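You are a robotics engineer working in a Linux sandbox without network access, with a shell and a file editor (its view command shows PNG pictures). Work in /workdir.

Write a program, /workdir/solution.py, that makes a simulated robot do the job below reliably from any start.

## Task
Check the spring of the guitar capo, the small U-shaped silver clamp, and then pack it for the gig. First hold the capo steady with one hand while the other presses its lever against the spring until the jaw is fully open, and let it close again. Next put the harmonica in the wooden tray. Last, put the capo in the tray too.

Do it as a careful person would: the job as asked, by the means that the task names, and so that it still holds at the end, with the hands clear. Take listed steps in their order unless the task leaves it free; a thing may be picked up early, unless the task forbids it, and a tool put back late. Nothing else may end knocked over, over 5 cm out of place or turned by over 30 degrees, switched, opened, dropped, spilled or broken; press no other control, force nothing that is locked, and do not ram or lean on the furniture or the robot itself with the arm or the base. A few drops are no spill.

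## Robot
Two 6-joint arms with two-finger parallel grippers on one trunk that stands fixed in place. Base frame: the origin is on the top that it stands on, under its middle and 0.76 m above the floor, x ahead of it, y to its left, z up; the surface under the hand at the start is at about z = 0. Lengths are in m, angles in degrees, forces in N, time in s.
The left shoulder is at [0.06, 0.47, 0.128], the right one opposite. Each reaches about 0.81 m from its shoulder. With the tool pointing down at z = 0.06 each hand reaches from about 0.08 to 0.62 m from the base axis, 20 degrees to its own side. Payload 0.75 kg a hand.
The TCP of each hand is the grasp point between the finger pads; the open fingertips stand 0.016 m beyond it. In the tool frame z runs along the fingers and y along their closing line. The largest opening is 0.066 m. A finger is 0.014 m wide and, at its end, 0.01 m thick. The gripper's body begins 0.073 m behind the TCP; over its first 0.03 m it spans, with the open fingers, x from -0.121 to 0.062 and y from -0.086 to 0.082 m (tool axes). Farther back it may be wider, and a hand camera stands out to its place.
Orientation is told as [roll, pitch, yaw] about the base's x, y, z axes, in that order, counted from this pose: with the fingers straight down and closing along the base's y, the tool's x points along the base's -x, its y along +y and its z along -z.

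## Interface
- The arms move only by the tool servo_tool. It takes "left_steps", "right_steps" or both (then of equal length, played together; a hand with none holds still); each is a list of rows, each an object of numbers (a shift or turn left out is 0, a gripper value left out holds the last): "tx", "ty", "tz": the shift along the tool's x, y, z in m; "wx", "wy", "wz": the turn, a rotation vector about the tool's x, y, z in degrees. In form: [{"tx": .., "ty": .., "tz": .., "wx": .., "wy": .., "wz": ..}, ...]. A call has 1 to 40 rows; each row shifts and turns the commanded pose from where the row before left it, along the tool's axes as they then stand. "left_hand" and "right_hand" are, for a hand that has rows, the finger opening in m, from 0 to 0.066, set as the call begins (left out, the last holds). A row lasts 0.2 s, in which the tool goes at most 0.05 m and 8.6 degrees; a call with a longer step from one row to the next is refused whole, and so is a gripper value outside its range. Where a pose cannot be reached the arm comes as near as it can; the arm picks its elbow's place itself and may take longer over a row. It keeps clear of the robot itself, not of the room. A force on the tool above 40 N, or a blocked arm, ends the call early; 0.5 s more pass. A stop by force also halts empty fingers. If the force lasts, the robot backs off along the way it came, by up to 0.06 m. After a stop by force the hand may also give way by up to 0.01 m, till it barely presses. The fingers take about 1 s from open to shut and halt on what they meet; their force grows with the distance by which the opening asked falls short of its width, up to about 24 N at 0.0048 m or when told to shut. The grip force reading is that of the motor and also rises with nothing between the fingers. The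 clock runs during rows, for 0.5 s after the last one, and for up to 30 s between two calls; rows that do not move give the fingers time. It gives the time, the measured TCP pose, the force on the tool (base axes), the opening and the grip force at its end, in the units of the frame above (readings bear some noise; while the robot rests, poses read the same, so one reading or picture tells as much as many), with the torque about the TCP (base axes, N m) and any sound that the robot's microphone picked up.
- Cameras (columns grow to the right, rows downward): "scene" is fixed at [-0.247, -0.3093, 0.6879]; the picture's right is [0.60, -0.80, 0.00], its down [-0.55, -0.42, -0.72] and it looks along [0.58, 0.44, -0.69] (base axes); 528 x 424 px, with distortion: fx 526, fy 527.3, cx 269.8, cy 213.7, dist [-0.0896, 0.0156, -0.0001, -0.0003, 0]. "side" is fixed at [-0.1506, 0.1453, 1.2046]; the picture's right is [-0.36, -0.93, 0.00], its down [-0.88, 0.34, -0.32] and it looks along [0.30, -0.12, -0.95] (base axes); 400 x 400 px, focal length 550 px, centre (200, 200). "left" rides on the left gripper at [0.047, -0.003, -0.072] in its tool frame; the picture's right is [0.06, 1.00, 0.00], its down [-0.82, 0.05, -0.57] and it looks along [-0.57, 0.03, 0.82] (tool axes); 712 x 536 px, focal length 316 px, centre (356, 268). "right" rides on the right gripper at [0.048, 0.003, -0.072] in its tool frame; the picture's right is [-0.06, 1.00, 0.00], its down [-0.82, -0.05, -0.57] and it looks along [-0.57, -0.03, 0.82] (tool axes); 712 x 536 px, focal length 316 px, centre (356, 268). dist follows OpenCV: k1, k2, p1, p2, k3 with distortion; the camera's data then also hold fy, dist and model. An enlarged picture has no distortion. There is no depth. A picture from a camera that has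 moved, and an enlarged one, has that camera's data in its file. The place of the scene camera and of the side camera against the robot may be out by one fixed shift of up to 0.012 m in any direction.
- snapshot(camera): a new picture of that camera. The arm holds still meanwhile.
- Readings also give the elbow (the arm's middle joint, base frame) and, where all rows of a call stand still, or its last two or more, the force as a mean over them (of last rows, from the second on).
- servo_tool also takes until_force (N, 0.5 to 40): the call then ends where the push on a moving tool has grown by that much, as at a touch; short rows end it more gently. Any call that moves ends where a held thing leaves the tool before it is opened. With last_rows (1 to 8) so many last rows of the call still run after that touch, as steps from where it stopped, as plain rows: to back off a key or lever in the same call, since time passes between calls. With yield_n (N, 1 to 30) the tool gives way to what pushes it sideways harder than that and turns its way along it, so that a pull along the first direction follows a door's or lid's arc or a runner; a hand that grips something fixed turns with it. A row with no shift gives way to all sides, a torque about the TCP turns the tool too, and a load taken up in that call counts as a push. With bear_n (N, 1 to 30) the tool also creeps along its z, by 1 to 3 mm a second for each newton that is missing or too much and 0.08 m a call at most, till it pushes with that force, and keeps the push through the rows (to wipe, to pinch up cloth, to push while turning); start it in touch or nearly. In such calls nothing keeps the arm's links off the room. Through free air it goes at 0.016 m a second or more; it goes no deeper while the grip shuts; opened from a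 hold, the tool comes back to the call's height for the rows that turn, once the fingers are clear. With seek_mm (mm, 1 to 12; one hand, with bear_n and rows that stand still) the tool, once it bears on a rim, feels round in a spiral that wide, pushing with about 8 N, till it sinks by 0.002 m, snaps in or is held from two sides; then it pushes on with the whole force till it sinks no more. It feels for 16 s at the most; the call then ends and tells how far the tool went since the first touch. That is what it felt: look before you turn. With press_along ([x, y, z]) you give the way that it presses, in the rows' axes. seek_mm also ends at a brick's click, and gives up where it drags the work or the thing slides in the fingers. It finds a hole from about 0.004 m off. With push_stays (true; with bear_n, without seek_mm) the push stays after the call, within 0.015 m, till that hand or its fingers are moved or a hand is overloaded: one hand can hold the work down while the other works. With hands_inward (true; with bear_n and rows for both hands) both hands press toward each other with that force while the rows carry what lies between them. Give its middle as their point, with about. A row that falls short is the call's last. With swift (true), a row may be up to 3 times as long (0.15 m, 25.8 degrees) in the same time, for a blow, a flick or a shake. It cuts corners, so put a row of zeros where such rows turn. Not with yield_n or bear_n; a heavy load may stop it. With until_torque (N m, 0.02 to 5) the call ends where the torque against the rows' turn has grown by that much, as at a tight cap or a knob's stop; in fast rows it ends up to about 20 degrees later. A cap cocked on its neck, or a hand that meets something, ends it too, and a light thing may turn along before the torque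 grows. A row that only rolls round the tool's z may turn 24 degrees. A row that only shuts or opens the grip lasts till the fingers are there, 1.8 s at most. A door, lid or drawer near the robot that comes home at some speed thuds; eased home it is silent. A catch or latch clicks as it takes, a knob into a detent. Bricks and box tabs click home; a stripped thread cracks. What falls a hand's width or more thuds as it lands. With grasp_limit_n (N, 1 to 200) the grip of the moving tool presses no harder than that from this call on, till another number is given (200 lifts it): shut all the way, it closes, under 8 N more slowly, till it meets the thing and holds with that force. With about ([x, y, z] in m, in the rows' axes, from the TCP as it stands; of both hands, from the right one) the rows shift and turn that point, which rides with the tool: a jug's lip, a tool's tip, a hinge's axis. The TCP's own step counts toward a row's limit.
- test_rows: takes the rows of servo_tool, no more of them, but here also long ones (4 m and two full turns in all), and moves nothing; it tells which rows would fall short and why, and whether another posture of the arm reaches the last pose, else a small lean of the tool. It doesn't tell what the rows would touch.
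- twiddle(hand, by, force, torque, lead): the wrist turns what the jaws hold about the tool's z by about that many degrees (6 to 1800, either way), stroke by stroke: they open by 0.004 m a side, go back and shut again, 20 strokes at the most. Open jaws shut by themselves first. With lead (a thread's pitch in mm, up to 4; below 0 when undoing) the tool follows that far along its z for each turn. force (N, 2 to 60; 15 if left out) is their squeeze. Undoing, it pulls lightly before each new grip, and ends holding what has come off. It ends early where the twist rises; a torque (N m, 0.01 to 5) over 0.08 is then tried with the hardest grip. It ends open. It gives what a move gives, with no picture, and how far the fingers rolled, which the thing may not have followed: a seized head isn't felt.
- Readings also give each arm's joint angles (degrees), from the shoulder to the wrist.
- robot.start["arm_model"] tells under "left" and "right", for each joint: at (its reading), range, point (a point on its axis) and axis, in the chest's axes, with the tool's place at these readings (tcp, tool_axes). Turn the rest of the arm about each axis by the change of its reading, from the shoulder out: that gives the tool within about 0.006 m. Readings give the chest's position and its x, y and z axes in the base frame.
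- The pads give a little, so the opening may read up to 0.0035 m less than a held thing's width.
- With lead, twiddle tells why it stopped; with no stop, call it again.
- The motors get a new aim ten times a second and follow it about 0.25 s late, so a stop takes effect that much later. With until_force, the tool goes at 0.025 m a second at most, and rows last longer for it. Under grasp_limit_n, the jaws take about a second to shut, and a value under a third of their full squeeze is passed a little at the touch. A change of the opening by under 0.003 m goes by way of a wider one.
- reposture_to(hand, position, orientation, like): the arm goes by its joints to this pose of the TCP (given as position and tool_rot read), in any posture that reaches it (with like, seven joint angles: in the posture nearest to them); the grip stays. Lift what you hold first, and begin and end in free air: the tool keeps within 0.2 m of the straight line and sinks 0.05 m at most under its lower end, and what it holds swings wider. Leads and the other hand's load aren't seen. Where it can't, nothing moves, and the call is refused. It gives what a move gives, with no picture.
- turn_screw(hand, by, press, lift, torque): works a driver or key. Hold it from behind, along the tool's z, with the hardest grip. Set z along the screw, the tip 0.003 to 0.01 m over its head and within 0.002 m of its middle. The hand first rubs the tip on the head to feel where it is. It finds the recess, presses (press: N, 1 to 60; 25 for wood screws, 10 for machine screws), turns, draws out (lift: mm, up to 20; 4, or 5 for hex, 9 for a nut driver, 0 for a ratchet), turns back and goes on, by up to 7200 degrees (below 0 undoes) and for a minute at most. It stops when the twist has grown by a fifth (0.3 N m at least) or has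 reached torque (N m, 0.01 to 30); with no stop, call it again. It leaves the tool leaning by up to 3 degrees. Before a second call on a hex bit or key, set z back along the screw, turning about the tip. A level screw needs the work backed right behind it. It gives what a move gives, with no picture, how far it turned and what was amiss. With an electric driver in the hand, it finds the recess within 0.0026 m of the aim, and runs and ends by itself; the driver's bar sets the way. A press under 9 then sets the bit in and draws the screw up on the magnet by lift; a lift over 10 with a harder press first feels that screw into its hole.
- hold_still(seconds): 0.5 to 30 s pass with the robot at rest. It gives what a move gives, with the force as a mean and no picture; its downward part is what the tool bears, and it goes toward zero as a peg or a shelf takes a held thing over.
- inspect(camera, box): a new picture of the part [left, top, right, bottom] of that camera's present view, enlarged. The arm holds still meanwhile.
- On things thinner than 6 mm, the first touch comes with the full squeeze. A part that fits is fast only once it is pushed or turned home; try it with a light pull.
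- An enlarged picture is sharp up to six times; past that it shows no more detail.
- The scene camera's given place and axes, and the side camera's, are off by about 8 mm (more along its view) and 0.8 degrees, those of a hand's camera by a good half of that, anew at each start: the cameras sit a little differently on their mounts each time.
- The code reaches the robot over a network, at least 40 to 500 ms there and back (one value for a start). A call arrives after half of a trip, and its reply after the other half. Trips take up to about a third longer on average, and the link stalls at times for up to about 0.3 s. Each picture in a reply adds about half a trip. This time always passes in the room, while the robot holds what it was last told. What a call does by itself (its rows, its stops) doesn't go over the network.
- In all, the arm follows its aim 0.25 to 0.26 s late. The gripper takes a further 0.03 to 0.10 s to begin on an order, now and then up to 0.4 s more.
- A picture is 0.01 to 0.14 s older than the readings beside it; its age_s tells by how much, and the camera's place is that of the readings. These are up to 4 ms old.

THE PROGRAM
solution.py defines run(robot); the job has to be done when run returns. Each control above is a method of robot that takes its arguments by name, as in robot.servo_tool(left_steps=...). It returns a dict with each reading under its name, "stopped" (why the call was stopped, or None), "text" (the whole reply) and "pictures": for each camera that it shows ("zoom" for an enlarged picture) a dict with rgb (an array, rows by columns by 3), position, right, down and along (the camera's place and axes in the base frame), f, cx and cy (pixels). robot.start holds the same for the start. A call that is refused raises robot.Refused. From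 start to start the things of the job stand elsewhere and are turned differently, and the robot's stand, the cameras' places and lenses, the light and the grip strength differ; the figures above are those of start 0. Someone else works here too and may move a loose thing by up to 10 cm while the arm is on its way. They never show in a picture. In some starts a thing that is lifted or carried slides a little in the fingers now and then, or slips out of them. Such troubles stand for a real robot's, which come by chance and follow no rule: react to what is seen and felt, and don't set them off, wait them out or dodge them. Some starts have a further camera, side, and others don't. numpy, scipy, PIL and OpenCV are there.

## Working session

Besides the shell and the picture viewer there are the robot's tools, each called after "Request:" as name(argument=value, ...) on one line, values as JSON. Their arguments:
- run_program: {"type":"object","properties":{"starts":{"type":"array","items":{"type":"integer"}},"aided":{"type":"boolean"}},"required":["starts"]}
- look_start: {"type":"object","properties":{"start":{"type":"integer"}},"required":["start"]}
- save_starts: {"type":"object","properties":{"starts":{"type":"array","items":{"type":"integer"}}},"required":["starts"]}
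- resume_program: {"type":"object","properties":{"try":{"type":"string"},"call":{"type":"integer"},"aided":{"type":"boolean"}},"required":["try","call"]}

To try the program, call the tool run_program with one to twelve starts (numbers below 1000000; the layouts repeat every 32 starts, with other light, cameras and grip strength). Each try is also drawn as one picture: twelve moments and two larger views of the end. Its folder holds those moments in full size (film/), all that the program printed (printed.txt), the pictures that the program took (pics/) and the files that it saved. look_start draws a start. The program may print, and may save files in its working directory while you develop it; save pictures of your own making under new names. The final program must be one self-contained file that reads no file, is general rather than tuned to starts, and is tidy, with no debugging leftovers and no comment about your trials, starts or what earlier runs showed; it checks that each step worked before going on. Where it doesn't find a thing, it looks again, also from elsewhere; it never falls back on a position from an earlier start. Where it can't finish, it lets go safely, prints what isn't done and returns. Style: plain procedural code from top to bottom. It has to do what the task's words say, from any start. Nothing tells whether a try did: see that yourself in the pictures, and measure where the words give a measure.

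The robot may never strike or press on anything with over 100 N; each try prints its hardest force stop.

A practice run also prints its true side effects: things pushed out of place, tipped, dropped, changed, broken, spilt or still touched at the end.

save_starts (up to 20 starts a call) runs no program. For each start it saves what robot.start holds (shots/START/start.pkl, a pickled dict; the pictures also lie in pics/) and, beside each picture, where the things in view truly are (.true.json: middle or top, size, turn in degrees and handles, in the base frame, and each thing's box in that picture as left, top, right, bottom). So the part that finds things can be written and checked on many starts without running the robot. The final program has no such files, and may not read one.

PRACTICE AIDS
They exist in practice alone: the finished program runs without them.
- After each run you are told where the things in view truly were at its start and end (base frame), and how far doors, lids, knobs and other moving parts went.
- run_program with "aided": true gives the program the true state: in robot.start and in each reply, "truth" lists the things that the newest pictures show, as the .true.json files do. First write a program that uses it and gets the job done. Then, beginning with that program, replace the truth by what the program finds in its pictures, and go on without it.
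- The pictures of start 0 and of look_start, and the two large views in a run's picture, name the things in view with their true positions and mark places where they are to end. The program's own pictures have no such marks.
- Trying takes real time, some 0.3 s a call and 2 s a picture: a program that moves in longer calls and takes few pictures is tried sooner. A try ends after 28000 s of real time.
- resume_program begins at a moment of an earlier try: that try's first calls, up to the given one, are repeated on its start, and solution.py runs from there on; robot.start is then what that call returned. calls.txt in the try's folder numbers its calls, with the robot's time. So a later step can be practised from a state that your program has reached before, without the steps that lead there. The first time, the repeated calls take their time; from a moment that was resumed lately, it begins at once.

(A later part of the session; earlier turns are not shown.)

```bash
cd /workdir && cat dev/pick.py dev/find.py dev/dbg.py
```

```text
# ---------------------------------------------------------------- picking up and setting down

LOOKOUTS = dict(
    capo=[(0.36, -0.12), (0.48, -0.12), (0.42, 0.02), (0.24, -0.12), (0.22, 0.04), (0.40, -0.28), (0.36, 0.14)],
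    harmonica=[(0.21, 0.25), (0.11, 0.25), (0.33, 0.25), (0.21, 0.08), (0.40, 0.10), (0.24, 0.40)],
    tray=[(0.20, 0.05), (0.20, 0.14), (0.20, -0.04), (0.30, 0.05)])
INWARD = dict(left=-90, right=90)  # the yaw at which a hand's camera looks toward the other arm
PARKED = dict(left=tool_frame([0.30, 0.32, 0.22], [0, 0, 0]), right=tool_frame([0.38, -0.24, 0.22], [0, 0, 0]))
BENCH = frame([0.42, -0.18, 0.0])  # free table in front of the right arm


def rise(hand, height):
    for _ in range(2):
        lack = height - tool(hand)[2, 3]
        if lack < 0.005 or move(hand, within_reach(hand, shifted(tool(hand), [0, 0, lack]))):
            return


def park(hand):
    rise(hand, 0.15)
    move(hand, PARKED[hand], stride=0.035)


def look_down(hand, x, y, yaw, height):
    """A picture from above that has a place in its upper half, which the fingers leave free."""
    rise(hand, 0.12)
    goal = frame([x, y, 0], [0, 0, yaw]) @ tool_frame([-0.03, 0, height], [0, 0, 0])
    move(hand, within_reach(hand, goal), stride=0.035, opening=None if holding(hand) else 0.066)
    return look_past(hand)


def search(hand, shape):
    """Look for a thing from above: over its last known place first, then from several other places.

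    The first round takes only a clear match, and none where the hand has twice come down in vain."""
    name = shape["name"]
    for margin, turn, misses in ((0.08, 0, state["misses"]), (0.0, 20, [])):
        for x, y in ([state[name][:2, 3]] if name in state else []) + LOOKOUTS[name]:
            view = look_down(hand, x, y, *((INWARD[hand] + turn, 0.25) if shape is TRAY else (turn, 0.23)))
            pose = level(view, sight(view, shape, (x, y), 0.22, margin))
            if pose is not None and sum(np.linalg.norm(pose[:3, 3] - place) < 0.04 for place in misses) < 2:
                state[name] = pose
                return pose
    return None


def room(points):
    """How far each set of points, given in the tray's axes, stays from its walls and from the packed harmonica."""
    free = clearance(points, np.eye(4), WALLS)
    if state.get("packed") is None:
        return free
    return np.minimum(free, clearance(points, state["packed"], [block((-51, 51), (-14, 14), (-10, 21))[0]]))


def by_tray(pose):
    return "tray" in state and np.all(np.abs((inv(state["tray"]) @ pose)[:2, 3]) < [0.18, 0.145])


def choose_grip(hand, shape):
    """The tool's pose on a lying thing that is most upright, keeps the fingers off the tray and suits the wrist."""
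    pose, tray = state[shape["name"]], state.get("tray")
    if by_tray(pose):
        view = look(hand)
        seen = follow_tray(view, tray), sight(view, shape, pose[:2, 3], 0.04)
        if seen[0] is not None and seen[1] is not None:
            tray = upright(pose) @ inv(upright(against_tray(view, seen[0], nearest_turn(seen[1], pose))))
    fingers, options = finger_points(shape["opening"] + 0.005), []
    for x, y, z, yaw, cost in shape["holds"]:
        for lean in range(-21, 22, 7):
            grip = tool_frame(np.array([x, y, z + 0.2 * abs(lean)]) / 1000, [lean, 0, yaw]) @ frame(-TIP)
            goal = within_reach(hand, upright(pose @ grip))
            slant = np.degrees(np.arcsin(goal[2, 1]))
            lack = 0 if tray is None else max(0, 0.008 - room(apply(inv(tray) @ goal, fingers)))
            strain = abs(posture(hand, goal)[5]) / 100
            options.append((cost + (slant / 10) ** 2 + (lean / 14) ** 2 + lack / 0.001 + strain, len(options), grip))
    return min(options)[2]


def come_down(hand, shape, grip):
    """Lower the open fingers around a lying thing in stages, looking again at each; False if it is lost."""
    name, opening = shape["name"], shape["opening"]
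    for gap in (0.08, 0.03, 0.005):
        last, near = state[name], gap < 0.01
        hover = within_reach(hand, shifted(upright(last @ grip), [0, 0, shape["tall"] + gap - apply(grip, TIP)[2]]))
        narrow = near or (by_tray(last) and apply(hover, TIP)[2] < TRAY["tall"] + 0.015)
        settle(hand, hover, 0.06 * opening if near else 0.004, opening=opening if narrow else 0.05)
        view = look(hand)
        found = level(view, follow(view, shape, last))
        if found is None:
            state["misses"].append(last[:3, 3])
            return False
        state[name] = nearest_turn(found, last) if shape["turns"] < 360 else found
        change = inv(upright(last @ grip)) @ upright(state[name] @ grip)
        if abs(heading(change)) > 15 or np.linalg.norm(change[:3, 3]) > (0.01 if near else 0.035):
            return False
    goal = within_reach(hand, upright(state[name] @ grip))
    settle(hand, goal, 0.0015, stride=0.012, tries=2)
    return np.linalg.norm(tool(hand)[:3, 3] - goal[:3, 3]) < 0.009


def holding(hand):
    """Whether the fingers still have the thing; if it has slipped out, note where to look for it."""
    arm = state[hand]
    if arm["thing"] and reading(hand, "opening") < 0.004:
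        state[arm["thing"]["name"]] = tool(hand) @ arm["held"]
        arm["thing"] = None
    return arm["thing"] is not None


def measure_held(hand):
    """Measure in a picture how the thing sits in the fingers; False if it is gone or does not show clearly."""
    arm = state[hand]
    if not holding(hand):
        return False
    view, shape, fits = look(hand), dict(arm["thing"], tint=None), []
    for tilt in (0, -0.2, 0.2, -0.45, 0.45):
        pose, _, match, _ = best_fit(view, shape, [tool(hand) @ turned(arm["held"], TIP, [0, tilt, 0])],
                                     [0.005, 0.002, 0.003, 0.05, 0.08, 0.05, 1e-6])
        fits.append((match - 0.15 * abs(tilt), len(fits), pose))
    if max(fits)[0] > 0.7:
        arm["held"] = inv(tool(hand)) @ max(fits)[2]
    return max(fits)[0] > 0.7


def pick_up(hand, shape):
    """Find a thing, grip it and lift it a little; nothing to do if the hand has it already."""
    name, opening = shape["name"], shape["opening"]
    for _ in range(8):
        if holding(hand):
            break
        if search(hand, shape) is None:
            return False
        grip = choose_grip(hand, shape)
        if not (come_down(hand, shape, grip) and 0.28 * opening < shut(hand) < 0.72 * opening):
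            set_fingers(hand, opening)
            continue
        held = inv(tool(hand)) @ state[name]
        held = turned(held, TIP, np.cross(held[:3, 1], [0, np.sign(held[1, 1]), 0]))  # the pads square it up
        state[hand].update(thing=shape, held=shifted(held, [0, -apply(held @ grip, TIP)[1], 0]))
        move(hand, within_reach(hand, shifted(tool(hand), [0, 0, 0.03])), stride=0.012)
        measure_held(hand)
    return holding(hand)


def tool_for(hand, place, height):
    """The tool pose that has the held thing level above a place, as far as a small tilt of the hand allows."""
    arm = state[hand]
    goal = place @ mirror(arm["held"]) @ inv(arm["held"])
    axis = np.cross(goal[:3, 2], [0, 0, -1])
    goal = turned(goal, apply(goal, TIP), axis * max(1 - np.radians(15) / (np.linalg.norm(axis) + 1e-9), 0))
    underside = np.vstack([box_points(span, 2) for span, _ in arm["thing"]["blocks"]]) * [1, 1, 0]
    sag = place[2, 3] - apply(within_reach(hand, goal) @ arm["held"], underside)[:, 2].min()
    return within_reach(hand, shifted(goal, [0, 0, height + sag]))


def carry(hand, place, height, within=0.005):
    """Bring the held thing over a place; False if it is lost on the way or something is in its way."""
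    return holding(hand) and settle(hand, tool_for(hand, place, height), within, stride=0.018) and holding(hand)


def set_down(hand, place):
    """Lower the held thing onto a place, open the fingers a little and lift them away; keep it if it lands too high."""
    arm, landed = state[hand], False
    if carry(hand, place, 0.009, 0.0025):
        touch_down(hand)
        landed = holding(hand) and tool(hand)[2, 3] < tool_for(hand, place, 0.015)[2, 3]
    if landed:
        state[arm["thing"]["name"]], arm["thing"] = place @ mirror(arm["held"]), None
        set_fingers(hand, reading(hand, "opening") + 0.009)
    rise(hand, 0.12)
    return landed

# ---------------------------------------------------------------- finding things

LYING = [0.012, 0.012, 0.012, 0.05, 0.05, 0.15, 1e-6]  # how far a thing on the table may be from its guess
FINE = (0.25, 0.12, 0.06)  # the scales for a fit from a good guess, as shares of a piece of edge
CLOSE = (0.2, 0.1, 0.06)


def calibrate(hand, picture):
    """Set the hand camera's place so that the fingertips lie where the picture shows them."""
    view, pieces = view_of(picture), finger_edges(reading(hand, "opening"))
    fits = []
    for shift in np.r_[np.zeros((1, 3)), np.eye(3), -np.eye(3)] * 0.006:
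        fits.append(fit(view, lambda eye, angle: pieces, tool(hand) @ frame(shift), [0.005] * 3 + [0.008] * 3 + [1e-6],
                        GREY, [0.0016, 0.0008, 0.0004, 0.0002]))
    pose, _, match, _ = max(fits, key=lambda found: found[2])
    if match > state[hand].get("calibrated", 0):
        state[hand].update(calibrated=match, correction=inv(view["camera"]) @ tool(hand) @ inv(pose) @ view["camera"])


def hand_view(hand, picture):
    """A hand camera's picture with the fingers masked out."""
    view = dict(view_of(picture, state[hand]["correction"]), tip=apply(tool(hand), TIP))
    for side in (-1, 1):
        back, _, near, far, root = finger_corners(reading(hand, "opening"), side)
        outline = [near, far, root + 0.4 * (root - far), back, back + [0.002, side * 0.1, -0.035],
                   root + [0, side * 0.1, -0.02]]
        hull = cv2.convexHull(project(view, apply(tool(hand), outline)).astype(np.int32))
        cv2.fillConvexPoly(view["clear"], hull, 0)
    view["clear"] = cv2.erode(view["clear"], np.ones((5, 5)))
    return view


def candidates(view, shape, face, centre, radius, count=4):
    """Places on the table around a point where the picture looks most like the shape seen from above."""
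    cell = shape["piece"] / 4
    pieces = block_edges(shape, np.array([0, 0, 10.0]), 0)
    pieces = pieces[(pieces[:, 9] > 0.5) & (np.abs(pieces[:, 5]) < 1e-6)]
    rim = int(np.abs(pieces[:, :2]).max() / cell) + 2
    size = int(radius / cell) + rim
    grid = np.mgrid[-size:size + 1, -size:size + 1, :1][..., 0].transpose(1, 2, 0) * cell
    found = []
    for yaw in np.arange(0, shape["turns"], 6):
        plane = frame([centre[0], centre[1], shape["top"]], [0, 0, yaw]) @ np.diag([1, face, 1, 1])
        pixels = project(view, apply(plane, grid))
        colours = sample(view["colours"], pixels)
        flat = np.dstack([colours @ shape["tint"] / 0.06, colours.mean(axis=2) / 0.25]).astype(np.float32)
        clear = cv2.erode(sample(view["clear"], pixels), np.ones((5, 5))) > 0.99
        strength = {}
        for axis in (0, 1):
            step = cv2.GaussianBlur(flat, (0, 0), sigmaX=(2.0, 0.8)[axis], sigmaY=(0.8, 2.0)[axis])
            step = 2.5 * np.gradient(step, axis=axis)
            for sign in (-1, 1):
                value = np.log1p(np.maximum(sign * step[..., 0], 0) ** 2) + 0.4 * np.log1p(step[..., 1] ** 2)
                strength[axis, sign] = cv2.dilate(np.minimum(value, 2.0) * clear, np.ones((2, 2)))
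        score = np.zeros((2 * (size - rim) + 1,) * 2, np.float32)
        for piece in pieces:
            axis, (i, j) = int(abs(piece[7]) > abs(piece[6])), rim + np.rint(piece[:2] / cell).astype(int)
            score += strength[axis, int(np.sign(piece[6 + axis]))][i:i + len(score), j:j + len(score)]
        peaks = np.argwhere(score == cv2.dilate(score, np.ones((9, 9))))
        for i, j in peaks[np.argsort(-score[tuple(peaks.T)])[:count]]:
            found.append((score[i, j] / len(pieces), plane @ frame(grid[i + rim, j + rim] - [0, 0, shape["top"]])))
    chosen = []
    for score, pose in sorted(found, key=lambda entry: -entry[0]):
        apart = [untwist(inv(other) @ pose) for other in chosen]
        if len(chosen) < count and all(np.linalg.norm(a[:3]) > 2 * shape["piece"] or 0.4 < abs(a[5]) for a in apart):
            chosen.append(pose)
    return chosen


def wood(view):
    """How surely each pixel has the tray's colour, which is yellower than the table's."""
    colours = cv2.GaussianBlur(view["colours"], (0, 0), 1.0)
    red, yellow = colours @ [1, -1, 0], colours @ [-0.75, 1.75, -1]
    excess = yellow - np.percentile(yellow[view["clear"] > 0], 20)
    return np.clip((excess - 0.06) / 0.1, 0, 1) * (red > 0) * (red < 0.6)


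def two_tone(view):
    return dict(view, colours=(wood(view)[..., None] * [-0.095, 0.095, 0]).astype(np.float32))


def refine(view, shape, pose, spread, scales, angle):
    blurs = [scale * shape["piece"] for scale in scales]
    return fit(view, lambda eye, bend: block_edges(shape, eye, bend), pose, spread, shape["tint"], blurs, angle)


def best_fit(view, shape, guesses, spread, scales=(0.5, *FINE), angles=(0.0,)):
    fits = [refine(view, shape, pose, spread, scales, angle) for pose in guesses for angle in angles]
    return max(fits, key=lambda found: found[2] * min(1, found[3] / 0.5))


def look(hand):
    return hand_view(hand, state["robot"].snapshot(camera=hand)["pictures"][hand])


def look_past(hand):
    """A look with the thing in the hand masked out as well."""
    view = look(hand)
    if state[hand]["thing"]:
        for span, _ in state[hand]["thing"]["blocks"]:
            corners = box_points(span + [[-0.003], [0.003]], 2)
            hull = cv2.convexHull(project(view, apply(tool(hand) @ state[hand]["held"], corners)).astype(np.int32))
            cv2.fillConvexPoly(view["clear"], hull, 0)
    return view


def level(view, pose):
    """Lay a fitted pose flat. Its tilt is the hand's own; from afar, trust the table's height over the picture's."""
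    if pose is None:
        return None
    pose = turned(pose, view["tip"], np.cross(pose[:3, 2], [0, 0, 1]))
    ray = pose[:3, 3] - view["camera"][:3, 3]
    doubt = np.interp(np.linalg.norm(ray), [0.06, 0.25], [0, 1])
    return frame(pose[:3, 3] - ray / ray[2] * doubt * pose[2, 3], [0, 0, heading(pose)]) @ mirror(pose)


def sight(view, shape, centre, radius, margin=0.0):
    """The pose in which the picture shows the shape around a point; None if it does not."""
    view = two_tone(view) if shape is TRAY else view
    guesses = [pose for face in shape["faces"] for pose in candidates(view, shape, face, centre, radius)]
    pose, _, match, seen = best_fit(view, shape, guesses, LYING)
    if match < shape["match"] + margin or seen < (0.15 if shape is TRAY else 0.4):
        return None
    return nearest_turn(pose, np.eye(4)) if shape is TRAY else pose


def follow(view, shape, expected):
    """The pose in which a close picture shows a thing near where it is expected; None if it does not."""
    guesses = [pose for face in shape["faces"] for pose in candidates(view, shape, face, expected[:2, 3], 0.03)]
    pose, _, match, seen = best_fit(view, shape, guesses, LYING)
    guesses = [expected @ frame([0, shift * shape["piece"], 0]) for shift in (0, -0.4, 0.4)]
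    near = best_fit(view, shape, guesses, np.multiply(LYING, 0.5), CLOSE)
    if near[2] + 0.06 > match:
        pose, match, seen = near[0], near[2] + 0.06, near[3]
    if shape is CAPO:  # its edges are sharp enough to tell the hand's own tilt
        guesses = [pose @ frame([shift, 0, 0]) for shift in (0, -0.004, 0.004)]
        pose, _, sharp, seen = best_fit(view, SHINY_CAPO, guesses, [0.005] * 3 + [0.06, 0.1, 0.05, 1e-6], CLOSE)
        match = max(match, sharp - 0.2)
    return pose if match > shape["match"] and seen > 0.4 else None


def follow_tray(view, expected):
    """The tray's pose from its silhouette, however little of it shows; None if it is not near where it is expected."""
    gain = cv2.resize((wood(view) - 0.5) * view["clear"], None, fx=0.25, fy=0.25, interpolation=cv2.INTER_AREA)
    corners, spread = box_points(TRAY["blocks"][0][0], 2), np.array([0.015, 0.015, 0.006, 0.07, 0.07, 0.07])
    to_tip, from_tip = frame(view["tip"]), frame(-view["tip"]) @ expected

    def merit(change):
        pixels = (project(view, apply(to_tip @ twist(change) @ from_tip, corners)) - 1.5) / 4
        outline = cv2.convexHull(np.int32(16 * np.clip(pixels, -1e4, 1e4)))
        inside = cv2.fillConvexPoly(np.zeros(gain.shape, np.uint8), outline, 1, shift=4)
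        return gain[inside > 0].sum() / 4 - np.sum((change / spread) ** 2)

    random, mean, scatter = np.random.default_rng(0), np.zeros(6), np.diag(spread ** 2)
    for _ in range(16):
        best = np.array(sorted(random.multivariate_normal(mean, scatter, 300), key=merit)[-30:])
        scatter = 0.75 * (best - mean).T @ (best - mean) / len(best) + 0.25 * scatter
        mean = best.mean(axis=0)
    pose = to_tip @ twist(mean) @ from_tip
    _, _, match, seen = best_fit(two_tone(view), TRAY, [pose], np.multiply(LYING, 0.1), FINE[2:])
    return pose if match > TRAY["match"] and seen > 0.08 else None


def against_tray(view, tray, pose):
    """A thing's flat pose in the tray's axes, from the poses in which one picture shows the two."""
    eye, inside = apply(inv(tray), view["camera"][:3, 3]), inv(tray) @ pose
    ray = inside[:3, 3] - eye
    return frame(eye + ray * (FLOOR - eye[2]) / ray[2], [0, 0, heading(inside)]) @ mirror(pose)

import pickle, time
np.set_printoptions(precision=4, suppress=True, linewidth=220)
LOG = []; DEPTH = [0]
def log(*a):
    with open('log.txt', 'a') as f: print('%6.1f' % state['readings']['t'], ' ' * DEPTH[0], *a, file=f)
def ps(p):
    if isinstance(p, np.ndarray) and p.shape == (4, 4):
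        return '(%.1f %.1f %.1f | %.1f %.1f %.1f)' % (*(p[:3, 3] * 1000), *Rotation.from_matrix(upright(p)[:3, :3]).as_euler('xyz', degrees=True)) + ' M' * int(np.linalg.det(p) < 0)
    if isinstance(p, dict): return p.get('name', 'view')
    if isinstance(p, float): return '%.4f' % p
    if isinstance(p, (list, tuple)) or callable(p): return '..'
    return str(p)
def true(name):
    for x in state.get('truth', []):
        if x['name'] == name and (name != 'capo jaw' or 'now' in x): return x
def look(hand):
    r = state['robot'].snapshot(camera=hand)
    for x in r.get('truth', []):
        state['truth'] = [x] + [y for y in state.get('truth', []) if not (y['name'] == x['name'] and ('centre' in y) == ('centre' in x))]
    LOG.append(dict(tag=str(len(LOG)), hand=hand, pic=r['pictures'][hand], fits=[], correction=state[hand]['correction'], thing=state[hand]['thing'], held=state[hand].get('held'),
                    readings={k: v for k, v in state['readings'].items() if k not in ('pictures', 'text', 'truth')}, truth=list(r.get('truth', []))))
    view = hand_view(hand, r['pictures'][hand]); view['log'] = len(LOG) - 1
    return view
_best_fit = best_fit
def best_fit(view, shape, guesses, spread, *a, **k):
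    r = _best_fit(view, shape, guesses, spread, *a, **k)
    LOG[view['log']]['fits'].append((shape, guesses, spread, r))
    t = true(dict(capo='guitar capo', harmonica='harmonica', tray='wooden tray')[shape['name']]); j = true('capo jaw')
    log('FIT', view['log'], shape['name'], ps(r[0]), 'jaw %.1f m %.2f s %.2f' % (np.degrees(r[1]), r[2], r[3]),
        *(['TIP', np.round(1e3 * apply(inv(r[0]) @ tool('left'), TIP), 1)] if shape['name'] == 'capo' and LOG[view['log']]['hand'] == 'left' else []),
        *(['TRUE', t.get('centre'), t.get('yaw'), j and j['now']] if t else []))
    return r
_move = move
def move(hand, goal, *a, **k):
    ok = _move(hand, goal, *a, **k)
    log('move', hand, np.round(goal[:3, 3] * 1000).astype(int), 'err', np.round((tool(hand)[:3, 3] - goal[:3, 3]) * 1000, 1), '%.1f' % np.degrees(np.linalg.norm(untwist(inv(goal) @ tool(hand))[3:])), 'F', np.round(reading(hand, 'ft_force')).astype(int), 'open', reading(hand, 'opening'), 'R', np.round((tool('right')[:3, 3] - PRESENTED[:3, 3]) * 1e3, 1) if hand == 'left' and tool('right')[2, 2] > -0.6 else '')
    return ok
def hull(hand, q):
    pose = forward(hand, q)[0]
    body = np.vstack([box_points(np.array([[-0.121, -0.03, -0.11], [0.0, 0.03, -0.073]]), 5), box_points(np.array([[-0.035, -0.086, -0.11], [0.04, 0.082, -0.073]]), 5), box_points(np.array([[-0.04, -0.04, -0.23], [0.04, 0.04, -0.11]]), 4)])
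    arm = state[hand]; P = np.eye(4); pts = []
    for axis, point, turn in zip(arm['axes'], arm['points'], np.radians(q - arm['at'])):
        pts.append(apply(P, point)); link = twist(np.r_[0, 0, 0, axis * turn]); link[:3, 3] = point - link[:3, :3] @ point; P = P @ link
    links = np.vstack([np.linspace(pts[1], pts[2], 10), np.linspace(pts[2], apply(pose, WRIST), 12)])
    tips = apply(pose, box_points(np.array([[-0.01, -0.045, -0.06], [0.01, 0.045, -0.03]]), 3))
    return np.vstack([np.c_[apply(pose, body), np.zeros(len(body))], np.c_[links, np.full(len(links), 0.04)], np.c_[tips, np.zeros(len(tips))]])
def gap(hand, commands):
    other = 'left' if hand == 'right' else 'right'
    b = hull(other, joints(other)); best = 9; low = 9
    for q in commands[::2] + commands[-1:]:
        a = hull(hand, q); best = min(best, (np.linalg.norm(a[:, None, :3] - b[:, :3], axis=2) - a[:, 3:] - b[:, 3]).min()); low = min(low, (a[:-27, 2] - a[:-27, 3]).min())
    if best < 0.05 or low < 0.03: log('GAP', hand, '%.0f low %.0f' % (best * 1e3, low * 1e3))
_send = send
def send(paths, opening=None):
    for h in paths: gap(h, paths[h])
    ok = _send(paths, opening)
    if not ok: log('STOPPED', state['readings']['stopped'])
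    for h in paths:
        if opening is not None and abs(opening - state[h].get('asked', -1)) > 1e-6:
            state[h]['asked'] = opening; log('fingers', h, '%.4f' % opening, reading(h, 'opening'), reading(h, 'finger_force'))
    for line in state['readings']['text'].split('\n'):
        if 'sound' in line or 'thud' in line or 'heard' in line: log('SOUND', line)
    return ok
_touch = touch_down
def touch_down(hand):
    p = tool(hand); _touch(hand)
    log('TOUCH', hand, np.round(p[:3, 3] * 1e3, 1), np.round((tool(hand)[:3, 3] - p[:3, 3]) * 1e3, 1), np.round(reading(hand, 'ft_force')), reading(hand, 'opening'), state['readings']['stopped'])
def traced(name):
    f = globals()[name]
    def g(*a, **k):
        log('>', name, *map(ps, a)); DEPTH[0] += 1
        r = f(*a, **k)
        DEPTH[0] -= 1
        log('<', name, ps(r), *(['held', ps(inv(state[a[0]]['held']))] if name == 'measure_held' else []))
        return r
    globals()[name] = g
for _n in 'search come_down measure_held pick_up set_down jaw_angle present_capo face_capo enter_capo leave_capo press_lever check_spring hover_over_tray follow_tray capo_place put_in_tray seen_in_tray pack let_go choose_grip'.split():
    if _n in globals(): traced(_n)
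_run = run
def run(robot):
    t0 = time.time()
    try: _run(robot)
    finally:
        for l in LOG: l['pic'] = dict(l['pic'], rgb=cv2.imencode('.png', l['pic']['rgb'])[1])
        pickle.dump(LOG, open('log.pkl', 'wb')); log('END real %.0f s' % (time.time() - t0), 'cal', state['left'].get('calibrated'), state['right'].get('calibrated'))
```

```bash
cd /workdir && cat dev/vision.py dev/models.py; wc -l runs/038_start2/log.txt; grep -n "pack\|set_down\|rise\|put_in" runs/038_start2/log.txt | tail -60
```

```text
# ---------------------------------------------------------------- pictures

GREY = np.array([1.0, -0.7, -0.3])  # on log RGB: low on metal, rubber and plastic, high on the table


def view_of(picture, correction=np.eye(4)):
    """A picture as log colours, with its camera's pose and a mask of the pixels to trust."""
    camera = frame(picture["position"])
    camera[:3, :3] = Rotation.from_matrix(np.c_[picture["right"], picture["down"], picture["along"]]).as_matrix()
    colours = np.log(cv2.GaussianBlur(picture["rgb"].astype(np.float32), (0, 0), 0.7) + 6)
    return dict(camera=camera @ correction, f=picture["f"], centre=np.array([picture["cx"], picture["cy"]]) - 0.5,
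                colours=colours, clear=np.ones(colours.shape[:2], np.float32))


def project(view, points):
    local = apply(inv(view["camera"]), points)
    return view["centre"] + view["f"] * local[..., :2] / np.maximum(local[..., 2:], 0.004)


def sample(image, pixels):
    flat = np.clip(pixels, -1e4, 1e4).reshape(len(pixels), -1, 2).astype(np.float32)
    values = cv2.remap(image, flat, None, cv2.INTER_LINEAR)
    return values.reshape(pixels.shape[:-1] + image.shape[2:])


def split(begin, end, outward, weight, length):
    """Cut an edge into pieces: rows of middle, half extent, outward direction and weights."""
    count = max(1, int(round(np.linalg.norm(end - begin) / length)))
    return [np.r_[begin + (end - begin) * (i + 0.5) / count, (end - begin) / count / 2, outward, weight]
            for i in range(count)]


def evidence(view, pose, pieces, tint, blur, reach):
    """How much each piece of edge looks like one, at offsets (pixels) across its predicted place."""
    middle = project(view, apply(pose, pieces[:, :3]))
    half = project(view, apply(pose, pieces[:, :3] + pieces[:, 3:6])) - middle
    across = half[:, ::-1] * [1, -1] / (np.linalg.norm(half, axis=1, keepdims=True) + 1e-9)
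    outward = project(view, apply(pose, pieces[:, :3] + 0.001 * pieces[:, 6:9])) - middle
    across *= np.where(np.sum(across * outward, axis=1, keepdims=True) < 0, -1, 1)
    offsets = np.arange(-reach, reach + 0.25, 0.5)
    pixels = (middle[:, None, None] + offsets[:, None, None] * across[:, None, None]
              + np.linspace(-0.85, 0.85, 7)[:, None] * half[:, None, None])
    profile = sample(view["colours"], pixels).mean(axis=2)
    clear = minimum_filter1d(sample(view["clear"], pixels).min(axis=2), int(4 * blur) + 3, axis=1) > 0.99
    step = gaussian_filter1d(profile, 2 * blur, axis=1, order=1, mode="nearest") * 2 * np.hypot(blur, 1) * 2.5
    light = step.mean(axis=2) / 0.25
    if tint is None:
        strength = (pieces[:, 9:10] + pieces[:, 10:11]) * np.minimum(np.log1p((step @ GREY / 0.06) ** 2 + light ** 2), 2)
    else:
        strength = pieces[:, 9:10] * np.log1p(np.maximum(step @ tint / 0.06, 0) ** 2) + pieces[:, 10:11] * np.log1p(light ** 2)
    return strength, clear, middle, across


def fit(view, edges, pose, spread, tint, blurs, bend=0.0):
    """Fit a model's edges to a picture, from coarse to fine.

    edges(eye, bend) lists the pieces seen from a point. spread is how far the model may be from the
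    given pose (shift, rotation, own joint), and blurs the scales (m) to work at. Gives the pose, the
    joint's angle, the share of visible edges that match, and the share of edges that are visible."""
    random = np.random.default_rng(0)
    spread, change = np.array(spread, float), np.zeros(7)
    for stage, blur in enumerate(blurs):
        here, angle = pose @ twist(change), bend + change[6]
        eye = apply(inv(here), view["camera"][:3, 3])
        pieces = edges(eye, angle)
        blur = max(0.6, blur * view["f"] / np.linalg.norm(eye - pieces[:, :3].mean(axis=0)))
        reach = int(6 * blur + 4)
        strength, clear, middle, across = evidence(view, here, pieces, tint, blur, reach)
        if not clear[:, 2 * reach].any():
            return here, angle, 0.0, 0.0
        table = np.where(clear, strength, 0.6 * strength[:, 2 * reach][clear[:, 2 * reach]].mean())
        table[~clear[:, 2 * reach]] = 0
        table[:, [0, -1]] = 0
        points = [apply(pose @ twist(change + 1e-4 * np.eye(7)[k]), pieces[:, :3]) for k in range(6)]
        points.append(apply(here, pieces[:, :3] + 1e-4 * pieces[:, 11:14] if pieces.shape[1] > 11 else pieces[:, :3]))
        slope = np.sum((project(view, np.array(points)) - middle) * across, axis=2) / 1e-4
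        seen = slope[:, clear[:, 2 * reach]]
        scatter = inv(seen @ seen.T / seen.shape[1] / (1.2 * blur) ** 2 + np.diag(spread ** -2))
        mean = np.zeros(7)
        for _ in range(7):
            trials = mean + random.standard_normal((1000, 7)) @ np.linalg.cholesky(scatter).T
            index = np.clip(np.rint(2 * (trials @ slope + reach)).astype(int), 0, 4 * reach)
            scores = table[np.arange(len(table)), index].sum(axis=1) - (((change + trials) / spread) ** 2).sum(axis=1)
            best = trials[np.argsort(-scores)[:60]]
            scatter = 0.75 * (best - mean).T @ (best - mean) / len(best) + 0.25 * scatter
            mean = best.mean(axis=0)
        change += mean
    here, angle = pose @ twist(change), bend + change[6]
    pieces = edges(apply(inv(here), view["camera"][:3, 3]), angle)
    strength, clear, _, _ = evidence(view, here, pieces, tint, blur, reach)
    weight, clear = pieces[:, 9:11].sum(axis=1), clear[:, 2 * reach]
    near = strength[:, 2 * reach - 2:2 * reach + 3].max(axis=1)
    match = np.minimum(near, weight) @ clear / max(weight @ clear, 1e-9)
    return here, angle, match, weight @ clear / weight.sum()

# ---------------------------------------------------------------- shapes

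TIP = np.array([0.0036, 0.0, 0.0165])  # the middle of a fingertip's edge, in tool axes, with the hand shut


def finger_corners(opening, side):
    """A wedge-shaped finger: back, pad's near side, tip's two corners, pad's far side."""
    corners = [[0.0111, 0.014, -0.03], [0.0111, 0.0028, -0.03], [0.0051, 0, 0], [-0.0051, 0, 0], [-0.0222, 0.0046, -0.05]]
    return TIP + (np.array(corners) + [0, opening / 2, 0]) * [1, side, 1]


def finger_edges(opening):
    pieces = []
    for side in (-1, 1):
        back, pad, near, far, root = finger_corners(opening, side)
        pieces += split(back, near, [0, side, 0], [0.6, 0.4], 0.005) + split(pad, near, [0, side, 0], [0.3, 0.4], 0.005)
        pieces += split(near, far, [0, 0, 1], [1.5, 1.5], 0.0033) + split(far, root, [-1, 0, 0], [1, 1], 0.006)
    return np.array(pieces)


def block(x, y, z, moves=False):
    """A box from its spans in mm; moves tells whether it turns with the capo's jaw."""
    return np.array([x, y, z]).T / 1000, moves


PIVOT = np.array([0.027, -0.0156, 0.0])
# holds: where the fingertips go (x, y, z in mm), the hand's yaw, and how much less welcome that hold is.
CAPO = dict(
    name="capo", top=0.0115, tall=0.012, piece=0.006, turns=360, faces=(1, -1), tint=GREY, match=0.72, opening=0.02,
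    blocks=[block((-32.5, 30.7), (12.3, 19.3), (1.7, 10.3)), block((-31, 25), (9.3, 12.3), (2.2, 9.8)),
            block((25.2, 32.8), (-19.8, 14.5), (1.7, 10.3)), block((-22, 24), (-18.6, -12.1), (1.7, 10.3), True),
            block((-20, 10.5), (-12.1, -9.6), (2.2, 9.8), True)],
    holds=[(8, 14.3, 1, 0, 0), (-4, 14.3, 1, 180, 7), (0, -14.1, 1, 0, 8), (0, -14.1, 1, 180, 8),
           (29, -1, 1, 90, 8), (29, -1, 1, -90, 8)])
SHINY_CAPO = dict(CAPO, tint=None)  # where its metal mirrors the table or the light, any edge counts
HARMONICA = dict(
    name="harmonica", top=0.014, tall=0.021, piece=0.009, turns=180, faces=(1,), tint=GREY, match=0.74, opening=0.042,
    blocks=[block((-50, 50), (-12.6, 12.6), (10, 17))],
    holds=[(x, 0, 8, yaw, abs(x) / 8) for x in (-24, -12, 0, 12, 24) for yaw in (0, 180)])
TRAY = dict(name="tray", top=0.045, tall=0.045, piece=0.018, turns=180, faces=(1,), tint=GREY, match=0.72, blocks=[
    block((-100, 100), (-65, 65), (0, 45))])
FLOOR = 0.006  # the height of the tray's floor
WALLS = [block(x, y, (0, 45))[0] for x, y in (((-100, 100), (-65, -58)), ((-100, 100), (58, 65)),
                                              ((-100, -93), (-65, 65)), ((93, 100), (-65, 65)))]


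def jaw_frame(angle):
    return frame(PIVOT) @ twist([0, 0, 0, 0, 0, angle]) @ frame(-PIVOT)


def block_edges(shape, eye, angle):
    """The pieces of a shape's edges that show from a point; those against the background count most."""
    places = [jaw_frame(angle) if moves else np.eye(4) for _, moves in shape["blocks"]]
    rows = []
    for (span, moves), place in zip(shape["blocks"], places):
        facing = np.array([[-1], [1]]) * (apply(inv(place), eye) - span) > 0
        for axis, one, two in np.ndindex(3, 2, 2):
            a, b = (axis + 1) % 3, (axis + 2) % 3
            if not (facing[one, a] or facing[two, b]):
                continue
            ends, outward = span.copy(), np.zeros(3)
            ends[:, a], ends[:, b] = span[one, a], span[two, b]
            outward[a], outward[b] = 2 * one - 1, 2 * two - 1
            weight = [1.0, 0.6] if outward[2] * eye[2] >= 0 else [0.4, 0.2]
            if facing[one, a] and facing[two, b]:
                outward[2], weight = 0, [0.4, 0.4] if outward[2] else [0.0, 0.1]
            for row in split(*apply(place, ends), place[:3, :3] @ outward, weight, shape["piece"]):
                rows.append(np.r_[row, moves * np.cross([0, 0, 1], row[:3] - PIVOT)])
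    rows = np.array(rows)
    hidden = np.zeros(len(rows), bool)
    for (span, _), place in zip(shape["blocks"], places):
        origin = apply(inv(place), eye)
        rays = apply(inv(place), rows[:, :3] + 0.0003 * (rows[:, 6:9] + [0, 0, 0.5 * np.sign(eye[2])])) - origin
        passes = (span[:, None] - origin) / (rays + 1e-12)
        enter, leave = passes.min(axis=0).max(axis=1), passes.max(axis=0).min(axis=1)
        hidden |= (enter < leave) & (enter < 1)
        rows[enter < leave, 9] = 0
    return rows[~hidden]


def box_points(span, count):
    return np.stack(np.meshgrid(*np.linspace(*span, count).T), axis=-1).reshape(-1, 3)


def finger_points(opening):
    """Points on the backs of both fingers, in tool axes."""
    return np.array([TIP + [wide * 0.0051 + slope * back, side * (opening / 2 + 0.47 * back), -back]
                     for side in (-1, 1) for wide, slope in ((1, 0.2), (-1, -0.34)) for back in np.arange(0, 0.055, 0.005)])


def clearance(points, pose, spans):
    """How far each set of points stays from some boxes; below zero where it enters one."""
    local = apply(inv(pose), points)
    return np.min([np.maximum(low - local, local - high).max(axis=-1).min(axis=-1) for low, high in spans], axis=0)
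259 runs/038_start2/log.txt
133: 138.6  > pack left harmonica ..
165: 162.4   > put_in_tray left ..
197: 195.4    > set_down left (210.6 -12.2 4.9 | 0.0 0.0 -121.7)
203: 207.6    < set_down True
204: 207.6   < put_in_tray True
212: 217.0  < pack (-30.6 -3.9 6.0 | 0.0 0.0 41.5)
214: 223.2  > pack right capo ..
217: 223.2   > put_in_tray right ..
239: 238.2    > set_down right (296.2 5.4 3.9 | 0.0 0.0 155.8)
245: 250.6    < set_down True
246: 250.6   < put_in_tray True
254: 256.4  < pack (53.0 -8.8 6.0 | 0.0 0.0 134.4)
```

```bash
cd /workdir && sed -n '1,22p;126,259p' runs/038_start2/log.txt | cut -c1-200; ls runs/038_start2 runs/038_start2/film
```

```text
   3.6  move right [ 380 -240  220] err [-0.3 -0.5  1.5] 0.6 F [14 12  7] open 0.0659 R 
   3.6  > search left tray
   8.9   fingers left 0.0660 0.0661 0.1
   8.9   move left [200  80 250] err [-0.2  1.1 -2.4] 0.8 F [-5 14 -6] open 0.0661 R 
   8.9   FIT 0 tray (239.0 84.3 2.4 | -0.0 -3.4 0.4) jaw 0.0 m 0.97 s 1.00 TRUE [0.22, 0.08, 0.023] 0.0 -0.0
   8.9  < search (225.4 84.3 0.0 | 0.0 0.0 0.4)
   8.9  > check_spring
  14.5   move left [300 320 220] err [ 0.7 -1.2  1.3] 1.1 F [11 -8  6] open 0.0661 R 
  14.5   > present_capo
  14.5    > pick_up right capo
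  14.5     > search right capo
  16.8      fingers right 0.0660 0.0659 0.1
  16.8      move right [ 330 -120  230] err [ 0.  -0.3 -2.3] 0.1 F [-11 -15 -10] open 0.0659 R 
  16.8      FIT 1 capo (263.7 -258.0 -1.7 | 2.7 1.0 84.4) jaw -0.0 m 0.61 s 0.98 TRUE [0.446, -0.025, 0.006] 103.0 -0.0
  21.6      move right [ 449 -121  230] err [0.8 0.2 0.8] 0.4 F [-20 -19 -13] open 0.0659 R 
  21.6      FIT 2 capo (450.3 -27.1 -15.7 | -4.6 0.1 105.0) jaw 0.0 m 0.96 s 1.00 TRUE [0.446, -0.025, 0.006] 103.0 -0.0
  21.6     < search (430.4 -36.2 0.0 | 0.0 0.0 105.0)
  21.6     > choose_grip right capo
  21.6     < choose_grip (11.6 14.3 17.5 | 180.0 0.0 180.0)
  21.6     > come_down right capo (11.6 14.3 17.5 | 180.0 0.0 180.0)
  30.8      fingers right 0.0500 0.05 0.0
  30.8      move right [413 -29 109] err [ 1.1  0.3 -1.7] 0.3 F [-18 -24  -7] open 0.05 R 
 130.1  < check_spring True
 136.2  move right [ 431 -166   48] err [ 0.2 -0.9  0.3] 0.4 F [16 12 -1] open 0.0089 R 
 136.2  > search left tray
 138.6   fingers left 0.0660 0.066 0.1
 138.6   move left [225 114 250] err [-1.5  0.5 -0.6] 0.2 F [ 1  1 -9] open 0.066 R 
 138.6   FIT 15 tray (238.9 85.9 -0.2 | -0.7 2.8 -179.8) jaw -0.0 m 0.90 s 0.92 TRUE [0.22, 0.08, 0.023] 0.0 -0.0
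 138.6  < search (227.7 82.9 0.0 | 0.0 0.0 0.3)
 138.6  > pack left harmonica ..
 138.6   > pick_up left harmonica
 138.6    > search left harmonica
 144.3     move left [180 250 230] err [ 0.  -0.1  3.1] 0.8 F [  6 -11   5] open 0.066 R 
 144.3     FIT 16 harmonica (178.2 363.4 2.4 | -0.7 -0.0 110.0) jaw -0.0 m 0.93 s 1.00 TRUE [0.159, 0.352, 0.011] -70.0 -0.0
 144.3    < search (175.9 363.1 0.0 | 0.0 0.0 110.0)
 144.3    > choose_grip left harmonica
 144.3    < choose_grip (-3.6 0.0 24.5 | 180.0 0.0 -0.0)
 144.3    > come_down left harmonica (-3.6 0.0 24.5 | 180.0 0.0 -0.0)
 151.6     fingers left 0.0500 0.05 0.0
 151.6     move left [177 360 117] err [-0.2  0.1  1.1] 0.5 F [ 6 -8  4] open 0.05 R 
 151.6     FIT 17 harmonica (170.7 359.4 3.4 | -0.1 1.5 108.7) jaw -0.0 m 0.87 s 1.00 TRUE [0.159, 0.352, 0.011] -70.0 -0.0
 151.6     FIT 17 harmonica (170.6 359.6 3.0 | -0.1 0.5 108.7) jaw -0.0 m 0.87 s 1.00 TRUE [0.159, 0.352, 0.011] -70.0 -0.0
 153.8     move left [171 357  68] err [-0.7  2.  -1.6] 0.7 F [1 1 8] open 0.05 R 
 153.8     FIT 18 harmonica (168.1 355.7 4.0 | -0.0 -0.0 108.5) jaw -0.0 m 0.82 s 1.00 TRUE [0.159, 0.352, 0.011] -70.0 -0.0
 153.8     FIT 18 harmonica (168.1 355.7 4.1 | 0.0 -0.1 108.5) jaw 0.0 m 0.82 s 1.00 TRUE [0.159, 0.352, 0.011] -70.0 -0.0
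 155.7     fingers left 0.0420 0.042 0.0
 155.7     move left [169 352  45] err [-0.1 -1.3  0.1] 0.3 F [1 1 8] open 0.042 R 
 155.7     FIT 19 harmonica (165.8 358.2 2.9 | -0.6 -0.5 107.9) jaw -0.0 m 0.95 s 0.82 TRUE [0.159, 0.352, 0.011] -70.0 -0.0
 155.7     FIT 19 harmonica (165.7 358.2 2.9 | -0.2 -0.2 107.9) jaw -0.0 m 0.95 s 0.82 TRUE [0.159, 0.352, 0.011] -70.0 -0.0
 157.9     move left [167 354  27] err [-0.1 -0.1  0.1] 0.4 F [0 0 8] open 0.042 R 
 157.9    < come_down True
 160.3    fingers left 0.0000 0.0273 27.1
 162.4    move left [166 355  56] err [2.5 1.3 0.7] 1.5 F [  8   0 -15] open 0.0272 R 
 162.4    > measure_held left
 162.4     FIT 20 harmonica (172.5 350.9 32.9 | -0.8 13.0 105.6) jaw 0.0 m 0.98 s 0.86 TRUE [0.164, 0.352, 0.041] -72.0 -0.0
 162.4     FIT 20 harmonica (170.4 358.0 33.8 | -0.6 20.1 105.2) jaw 0.0 m 0.87 s 0.79 TRUE [0.164, 0.352, 0.041] -72.0 -0.0
 162.4     FIT 20 harmonica (169.6 361.8 34.4 | 0.4 -8.5 102.8) jaw -0.0 m 0.70 s 0.83 TRUE [0.164, 0.352, 0.041] -72.0 -0.0
 162.4     FIT 20 harmonica (170.5 357.7 33.1 | -0.7 22.0 105.1) jaw -0.0 m 0.88 s 0.82 TRUE [0.164, 0.352, 0.041] -72.0 -0.0
 162.4     FIT 20 harmonica (169.2 364.0 32.4 | 2.1 -28.3 105.2) jaw 0.0 m 0.74 s 0.83 TRUE [0.164, 0.352, 0.041] -72.0 -0.0
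 162.4    < measure_held True held (0.5 1.8 24.7 | 179.6 -12.6 0.7)
 162.4   < pick_up True
 162.4   > put_in_tray left ..
 164.5    move left [169 356  95] err [-1.6 -0.8 -0.5] 1.3 F [  4  -1 -12] open 0.0275 R 
 164.5    > hover_over_tray left (-32.0 1.0 6.0 | 0.0 0.0 -139.0)
 171.4     move left [197  82  91] err [ 1.2  3.8 -7.7] 1.5 F [-6 17 -2] open 0.0275 R 
 172.8     move left [197  82  91] err [ 0.4  0.  -0.8] 0.4 F [ 2  0 -7] open 0.0275 R 
 172.8     > follow_tray view (227.7 82.9 0.0 | 0.0 0.0 0.3)
 172.8      FIT 21 tray (247.7 15.0 -1.5 | -4.5 -1.7 0.6) jaw 0.0 m 0.00 s 0.00 TRUE [0.24, -0.002, 0.023] 19.0 -0.0
 172.8     < follow_tray None
 172.8    < hover_over_tray False
 172.8    > search left tray
 174.9     move left [197  82 120] err [-0.1 -1.8  1.3] 0.5 F [ 0  1 -9] open 0.0275 R 
 182.0     move left [228 113 250] err [-0.3  0.3  1.5] 0.3 F [-5 12 -8] open 0.0272 R 
 182.0     FIT 22 tray (258.6 4.5 -1.8 | 1.3 -0.6 19.0) jaw -0.0 m 0.92 s 0.24 TRUE [0.24, -0.002, 0.023] 19.0 -0.0
 182.0    < search (258.1 -2.0 0.0 | 0.0 0.0 19.0)
 182.0    > hover_over_tray left (-32.0 1.0 6.0 | 0.0 0.0 -139.0)
 190.4     move left [229 -13  91] err [ 0.   0.5 -1.8] 0.4 F [-5 15 -2] open 0.0272 R 
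 190.4     > follow_tray view (258.1 -2.0 0.0 | 0.0 0.0 19.0)
 190.4      FIT 23 tray (245.1 -1.0 -0.7 | -0.0 -2.6 17.6) jaw -0.0 m 0.98 s 0.36 TRUE [0.24, -0.002, 0.023] 19.0 -0.0
 190.4     < follow_tray (245.3 -0.7 -1.5 | -0.1 -2.6 17.5)
 192.5     move left [212 -12  90] err [ 1.3 -0.5 -2. ] 0.4 F [  8 -20  -1] open 0.0272 R 
 192.5     > follow_tray view (241.7 -2.0 -1.0 | 0.0 0.0 17.5)
 192.5      FIT 24 tray (245.0 -1.6 -0.4 | 0.7 -2.8 17.4) jaw 0.0 m 1.00 s 0.36 TRUE [0.24, -0.002, 0.023] 19.0 -0.0
 192.5     < follow_tray (245.2 -1.3 -1.1 | 0.7 -2.8 17.3)
 192.5    < hover_over_tray True
 192.5    > measure_held left
 192.5     FIT 25 harmonica (214.4 -6.0 63.9 | -0.8 3.8 -124.1) jaw 0.0 m 0.90 s 0.89 TRUE [0.211, -0.012, 0.073] 59.0 -0.0
 192.5     FIT 25 harmonica (214.7 -7.2 59.8 | -0.8 18.8 -122.8) jaw -0.0 m 1.00 s 0.89 TRUE [0.211, -0.012, 0.073] 59.0 -0.0
 192.5     FIT 25 harmonica (207.1 -18.9 58.8 | -1.4 -12.4 -116.8) jaw -0.0 m 0.78 s 0.86 TRUE [0.211, -0.012, 0.073] 59.0 -0.0
 192.5     FIT 25 harmonica (212.9 -8.9 61.8 | -0.8 29.7 -122.4) jaw -0.0 m 1.00 s 0.86 TRUE [0.211, -0.012, 0.073] 59.0 -0.0
 192.5     FIT 25 harmonica (210.9 -12.8 57.7 | -2.5 -22.4 -116.2) jaw 0.0 m 0.85 s 0.79 TRUE [0.211, -0.012, 0.073] 59.0 -0.0
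 192.5    < measure_held True held (-4.0 1.6 28.1 | 179.3 -31.3 2.2)
 195.4    move left [212 -13 106] err [-1.1  0.3  0.2] 0.3 F [  5 -14  -2] open 0.0272 R 
 195.4    > set_down left (210.6 -12.2 4.9 | 0.0 0.0 -121.7)
 197.5     move left [212 -13  55] err [0.2 0.2 2.8] 0.5 F [ 1 -4  5] open 0.0272 R 
 198.9     move left [212 -13  55] err [ 0.9  0.2 -1.5] 0.3 F [-7 18 -2] open 0.0272 R 
 203.1     TOUCH left [213.2 -12.4  53.3] [ 1.1 -4.2 -6.1] [-1.  3.  8.] 0.0272 None
 205.3     fingers left 0.0362 0.0362 0.1
 207.6     move left [214 -16 120] err [-0.4  1.8 -7.1] 0.9 F [ 0  1 -8] open 0.0362 R 
 207.6    < set_down True
 207.6   < put_in_tray True
 207.6   > seen_in_tray left harmonica
 209.0    move left [213 -14 120] err [-0.1 -0.4 -0.2] 0.2 F [ 0  1 -9] open 0.0362 R 
 217.0    fingers left 0.0660 0.0658 0.0
 217.0    move left [241  26 210] err [-0.5 -0.8  1.9] 0.5 F [ -8  20 -10] open 0.0658 R 
 217.0    FIT 26 tray (255.7 2.0 0.5 | 0.1 -2.4 18.9) jaw -0.0 m 0.90 s 0.92 TRUE [0.24, -0.002, 0.023] 19.0 -0.0
 217.0    FIT 26 harmonica (226.6 -19.9 -21.4 | 0.0 -0.7 60.4) jaw 0.0 m 0.93 s 1.00 TRUE [0.213, -0.019, 0.017] 61.0 -0.0
 217.0   < seen_in_tray (-30.6 -3.9 6.0 | 0.0 0.0 41.5)
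 217.0  < pack (-30.6 -3.9 6.0 | 0.0 0.0 41.5)
 223.2  move left [300 320 220] err [0.9 0.3 4.1] 1.2 F [11 -8  6] open 0.0658 R 
 223.2  > pack right capo ..
 223.2   > pick_up right capo
 223.2   < pick_up True
 223.2   > put_in_tray right ..
 224.9    move right [ 432 -166   95] err [-1.2 -0.9 -2.6] 0.2 F [-1  0 -9] open 0.0089 R 
 224.9    > capo_place
 224.9    < capo_place (52.0 -8.0 6.0 | 0.0 0.0 133.9)
 224.9    > hover_over_tray right (52.0 -8.0 6.0 | 0.0 0.0 133.9)
 233.3     move right [283   1  84] err [1.6 0.2 0.8] 1.0 F [ -8 -19  -3] open 0.0089 R 
 233.3     > follow_tray view (248.3 -1.2 0.0 | 0.0 0.0 18.9)
 233.3      FIT 27 tray (245.4 -8.6 -5.8 | -2.1 -0.9 21.8) jaw -0.0 m 1.00 s 0.28 TRUE [0.24, -0.002, 0.023] 19.0 -0.0
 233.3     < follow_tray (244.9 -8.5 -6.1 | -2.2 -0.9 21.8)
 235.5     move right [279  -3  83] err [ 0.4  0.2 -3.2] 0.2 F [12 24  0] open 0.0089 R 
 235.5     > follow_tray view (244.5 -6.7 -1.6 | 0.0 0.0 21.8)
 235.5      FIT 28 tray (245.3 -7.7 -6.7 | -1.7 -0.9 21.9) jaw 0.0 m 0.99 s 0.33 TRUE [0.24, -0.002, 0.023] 19.0 -0.0
 235.5     < follow_tray (244.8 -7.5 -7.0 | -1.7 -0.9 21.9)
 235.5    < hover_over_tray True
 235.5    > measure_held right
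 235.5     FIT 29 capo (291.1 6.6 57.3 | 0.8 -2.1 156.5) jaw 0.0 m 0.99 s 0.45 TRUE [0.29, 0.008, 0.067] 153.0 -0.0
 235.5     FIT 29 capo (290.7 7.1 55.8 | -0.3 -6.6 156.6) jaw 0.0 m 0.99 s 0.50 TRUE [0.29, 0.008, 0.067] 153.0 -0.0
 235.5     FIT 29 capo (291.8 5.8 57.4 | 1.9 2.4 156.6) jaw 0.0 m 0.99 s 0.45 TRUE [0.29, 0.008, 0.067] 153.0 -0.0
 235.5     FIT 29 capo (289.5 7.3 60.8 | -1.1 -23.3 158.1) jaw -0.0 m 0.90 s 0.50 TRUE [0.29, 0.008, 0.067] 153.0 -0.0
 235.5     FIT 29 capo (293.1 5.7 54.0 | 1.5 14.8 155.6) jaw -0.0 m 0.94 s 0.48 TRUE [0.29, 0.008, 0.067] 153.0 -0.0
 235.5    < measure_held True held (7.4 13.5 21.7 | -179.9 -2.3 -179.6)
 238.2    move right [284  -4  86] err [-0.2 -0.7 -1.7] 0.6 F [ 5 11 -4] open 0.0089 R 
 238.2    > set_down right (296.2 5.4 3.9 | 0.0 0.0 155.8)
 240.3     move right [284  -4  35] err [1.3 1.1 6.4] 0.7 F [2 4 5] open 0.0089 R 
 241.7     move right [284  -4  35] err [-0.5  0.4 -0.7] 0.3 F [1 2 5] open 0.0089 R 
 245.9     TOUCH right [283.5  -3.5  33.8] [-0.1 -0.2 -9.4] [ 1. -0.  8.] 0.0089 None
 248.1     fingers right 0.0179 0.018 0.1
 250.6     move right [283  -5 120] err [-0.8 -0.6 -5.1] 0.7 F [ 0  0 -8] open 0.018 R 
 250.6    < set_down True
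 250.6   < put_in_tray True
 250.6   > seen_in_tray right capo
 252.1    move right [282  -5 120] err [-0.1  0.  -0.3] 0.1 F [-1 -2 -8] open 0.018 R 
 256.4    fingers right 0.0660 0.0662 0.0
 256.4    move right [245 -37 210] err [1.2 0.3 3.5] 0.7 F [ 3  8 -3] open 0.0662 R 
 256.4    FIT 30 tray (246.8 -6.5 -4.7 | -0.6 -2.1 21.2) jaw -0.0 m 0.92 s 0.94 TRUE [0.24, -0.002, 0.023] 19.0 -0.0
 256.4    FIT 30 capo (299.3 4.6 2.3 | 0.8 1.9 155.5) jaw 0.0 m 0.98 s 1.00 TRUE [0.294, 0.008, 0.012] 153.0 -0.0
 256.4   < seen_in_tray (53.0 -8.8 6.0 | 0.0 0.0 134.4)
 256.4  < pack (53.0 -8.8 6.0 | 0.0 0.0 134.4)
 256.4  > let_go
 259.2   move left [300 320 220] err [ 1.  -0.4 -3. ] 0.6 F [-7  5 -3] open 0.0658 R 
 264.5   move right [ 380 -240  220] err [-1.8 -2.5  1.5] 0.5 F [15 11  7] open 0.0662 R 
 264.5  < let_go None
 264.5  END real 343 s cal 0.9380585694828081 0.9785088332139512
runs/038_start2:
calls.txt
film
film.png
log.pkl
log.txt
pics
printed.txt
solution.py

runs/038_start2/film:
00_0s.png
01_22s.png
02_42s.png
03_61s.png
04_80s.png
05_97s.png
06_117s.png
07_144s.png
08_171s.png
09_193s.png
10_233s.png
11_265s.png
```

```bash
cd /workdir && cat runs/038_start2/printed.txt | cut -c1-600; cat runs/038_start2/calls.txt | sed -n '75,110p' | cut -c1-200
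```

```text
All done.
75 157.9 s servo_tool
76 160.3 s servo_tool
77 162.4 s servo_tool
78 162.5 s snapshot
79 164.5 s servo_tool
80 171.4 s servo_tool
81 172.8 s servo_tool
82 172.9 s snapshot
83 174.9 s servo_tool
84 182.0 s servo_tool
85 182.1 s snapshot
86 190.4 s servo_tool
87 190.4 s snapshot
88 192.5 s servo_tool
89 192.6 s snapshot
90 193.4 s snapshot
91 195.4 s servo_tool
92 197.5 s servo_tool
93 198.9 s servo_tool
94 203.1 s servo_tool
95 205.3 s servo_tool
96 207.6 s servo_tool
97 209.0 s servo_tool
98 217.0 s servo_tool
99 217.1 s snapshot
100 223.2 s servo_tool
101 224.9 s servo_tool
102 233.3 s servo_tool
103 233.4 s snapshot
104 235.5 s servo_tool
105 235.5 s snapshot
106 236.2 s snapshot
107 238.2 s servo_tool
108 240.3 s servo_tool
109 241.7 s servo_tool
110 245.9 s servo_tool
```

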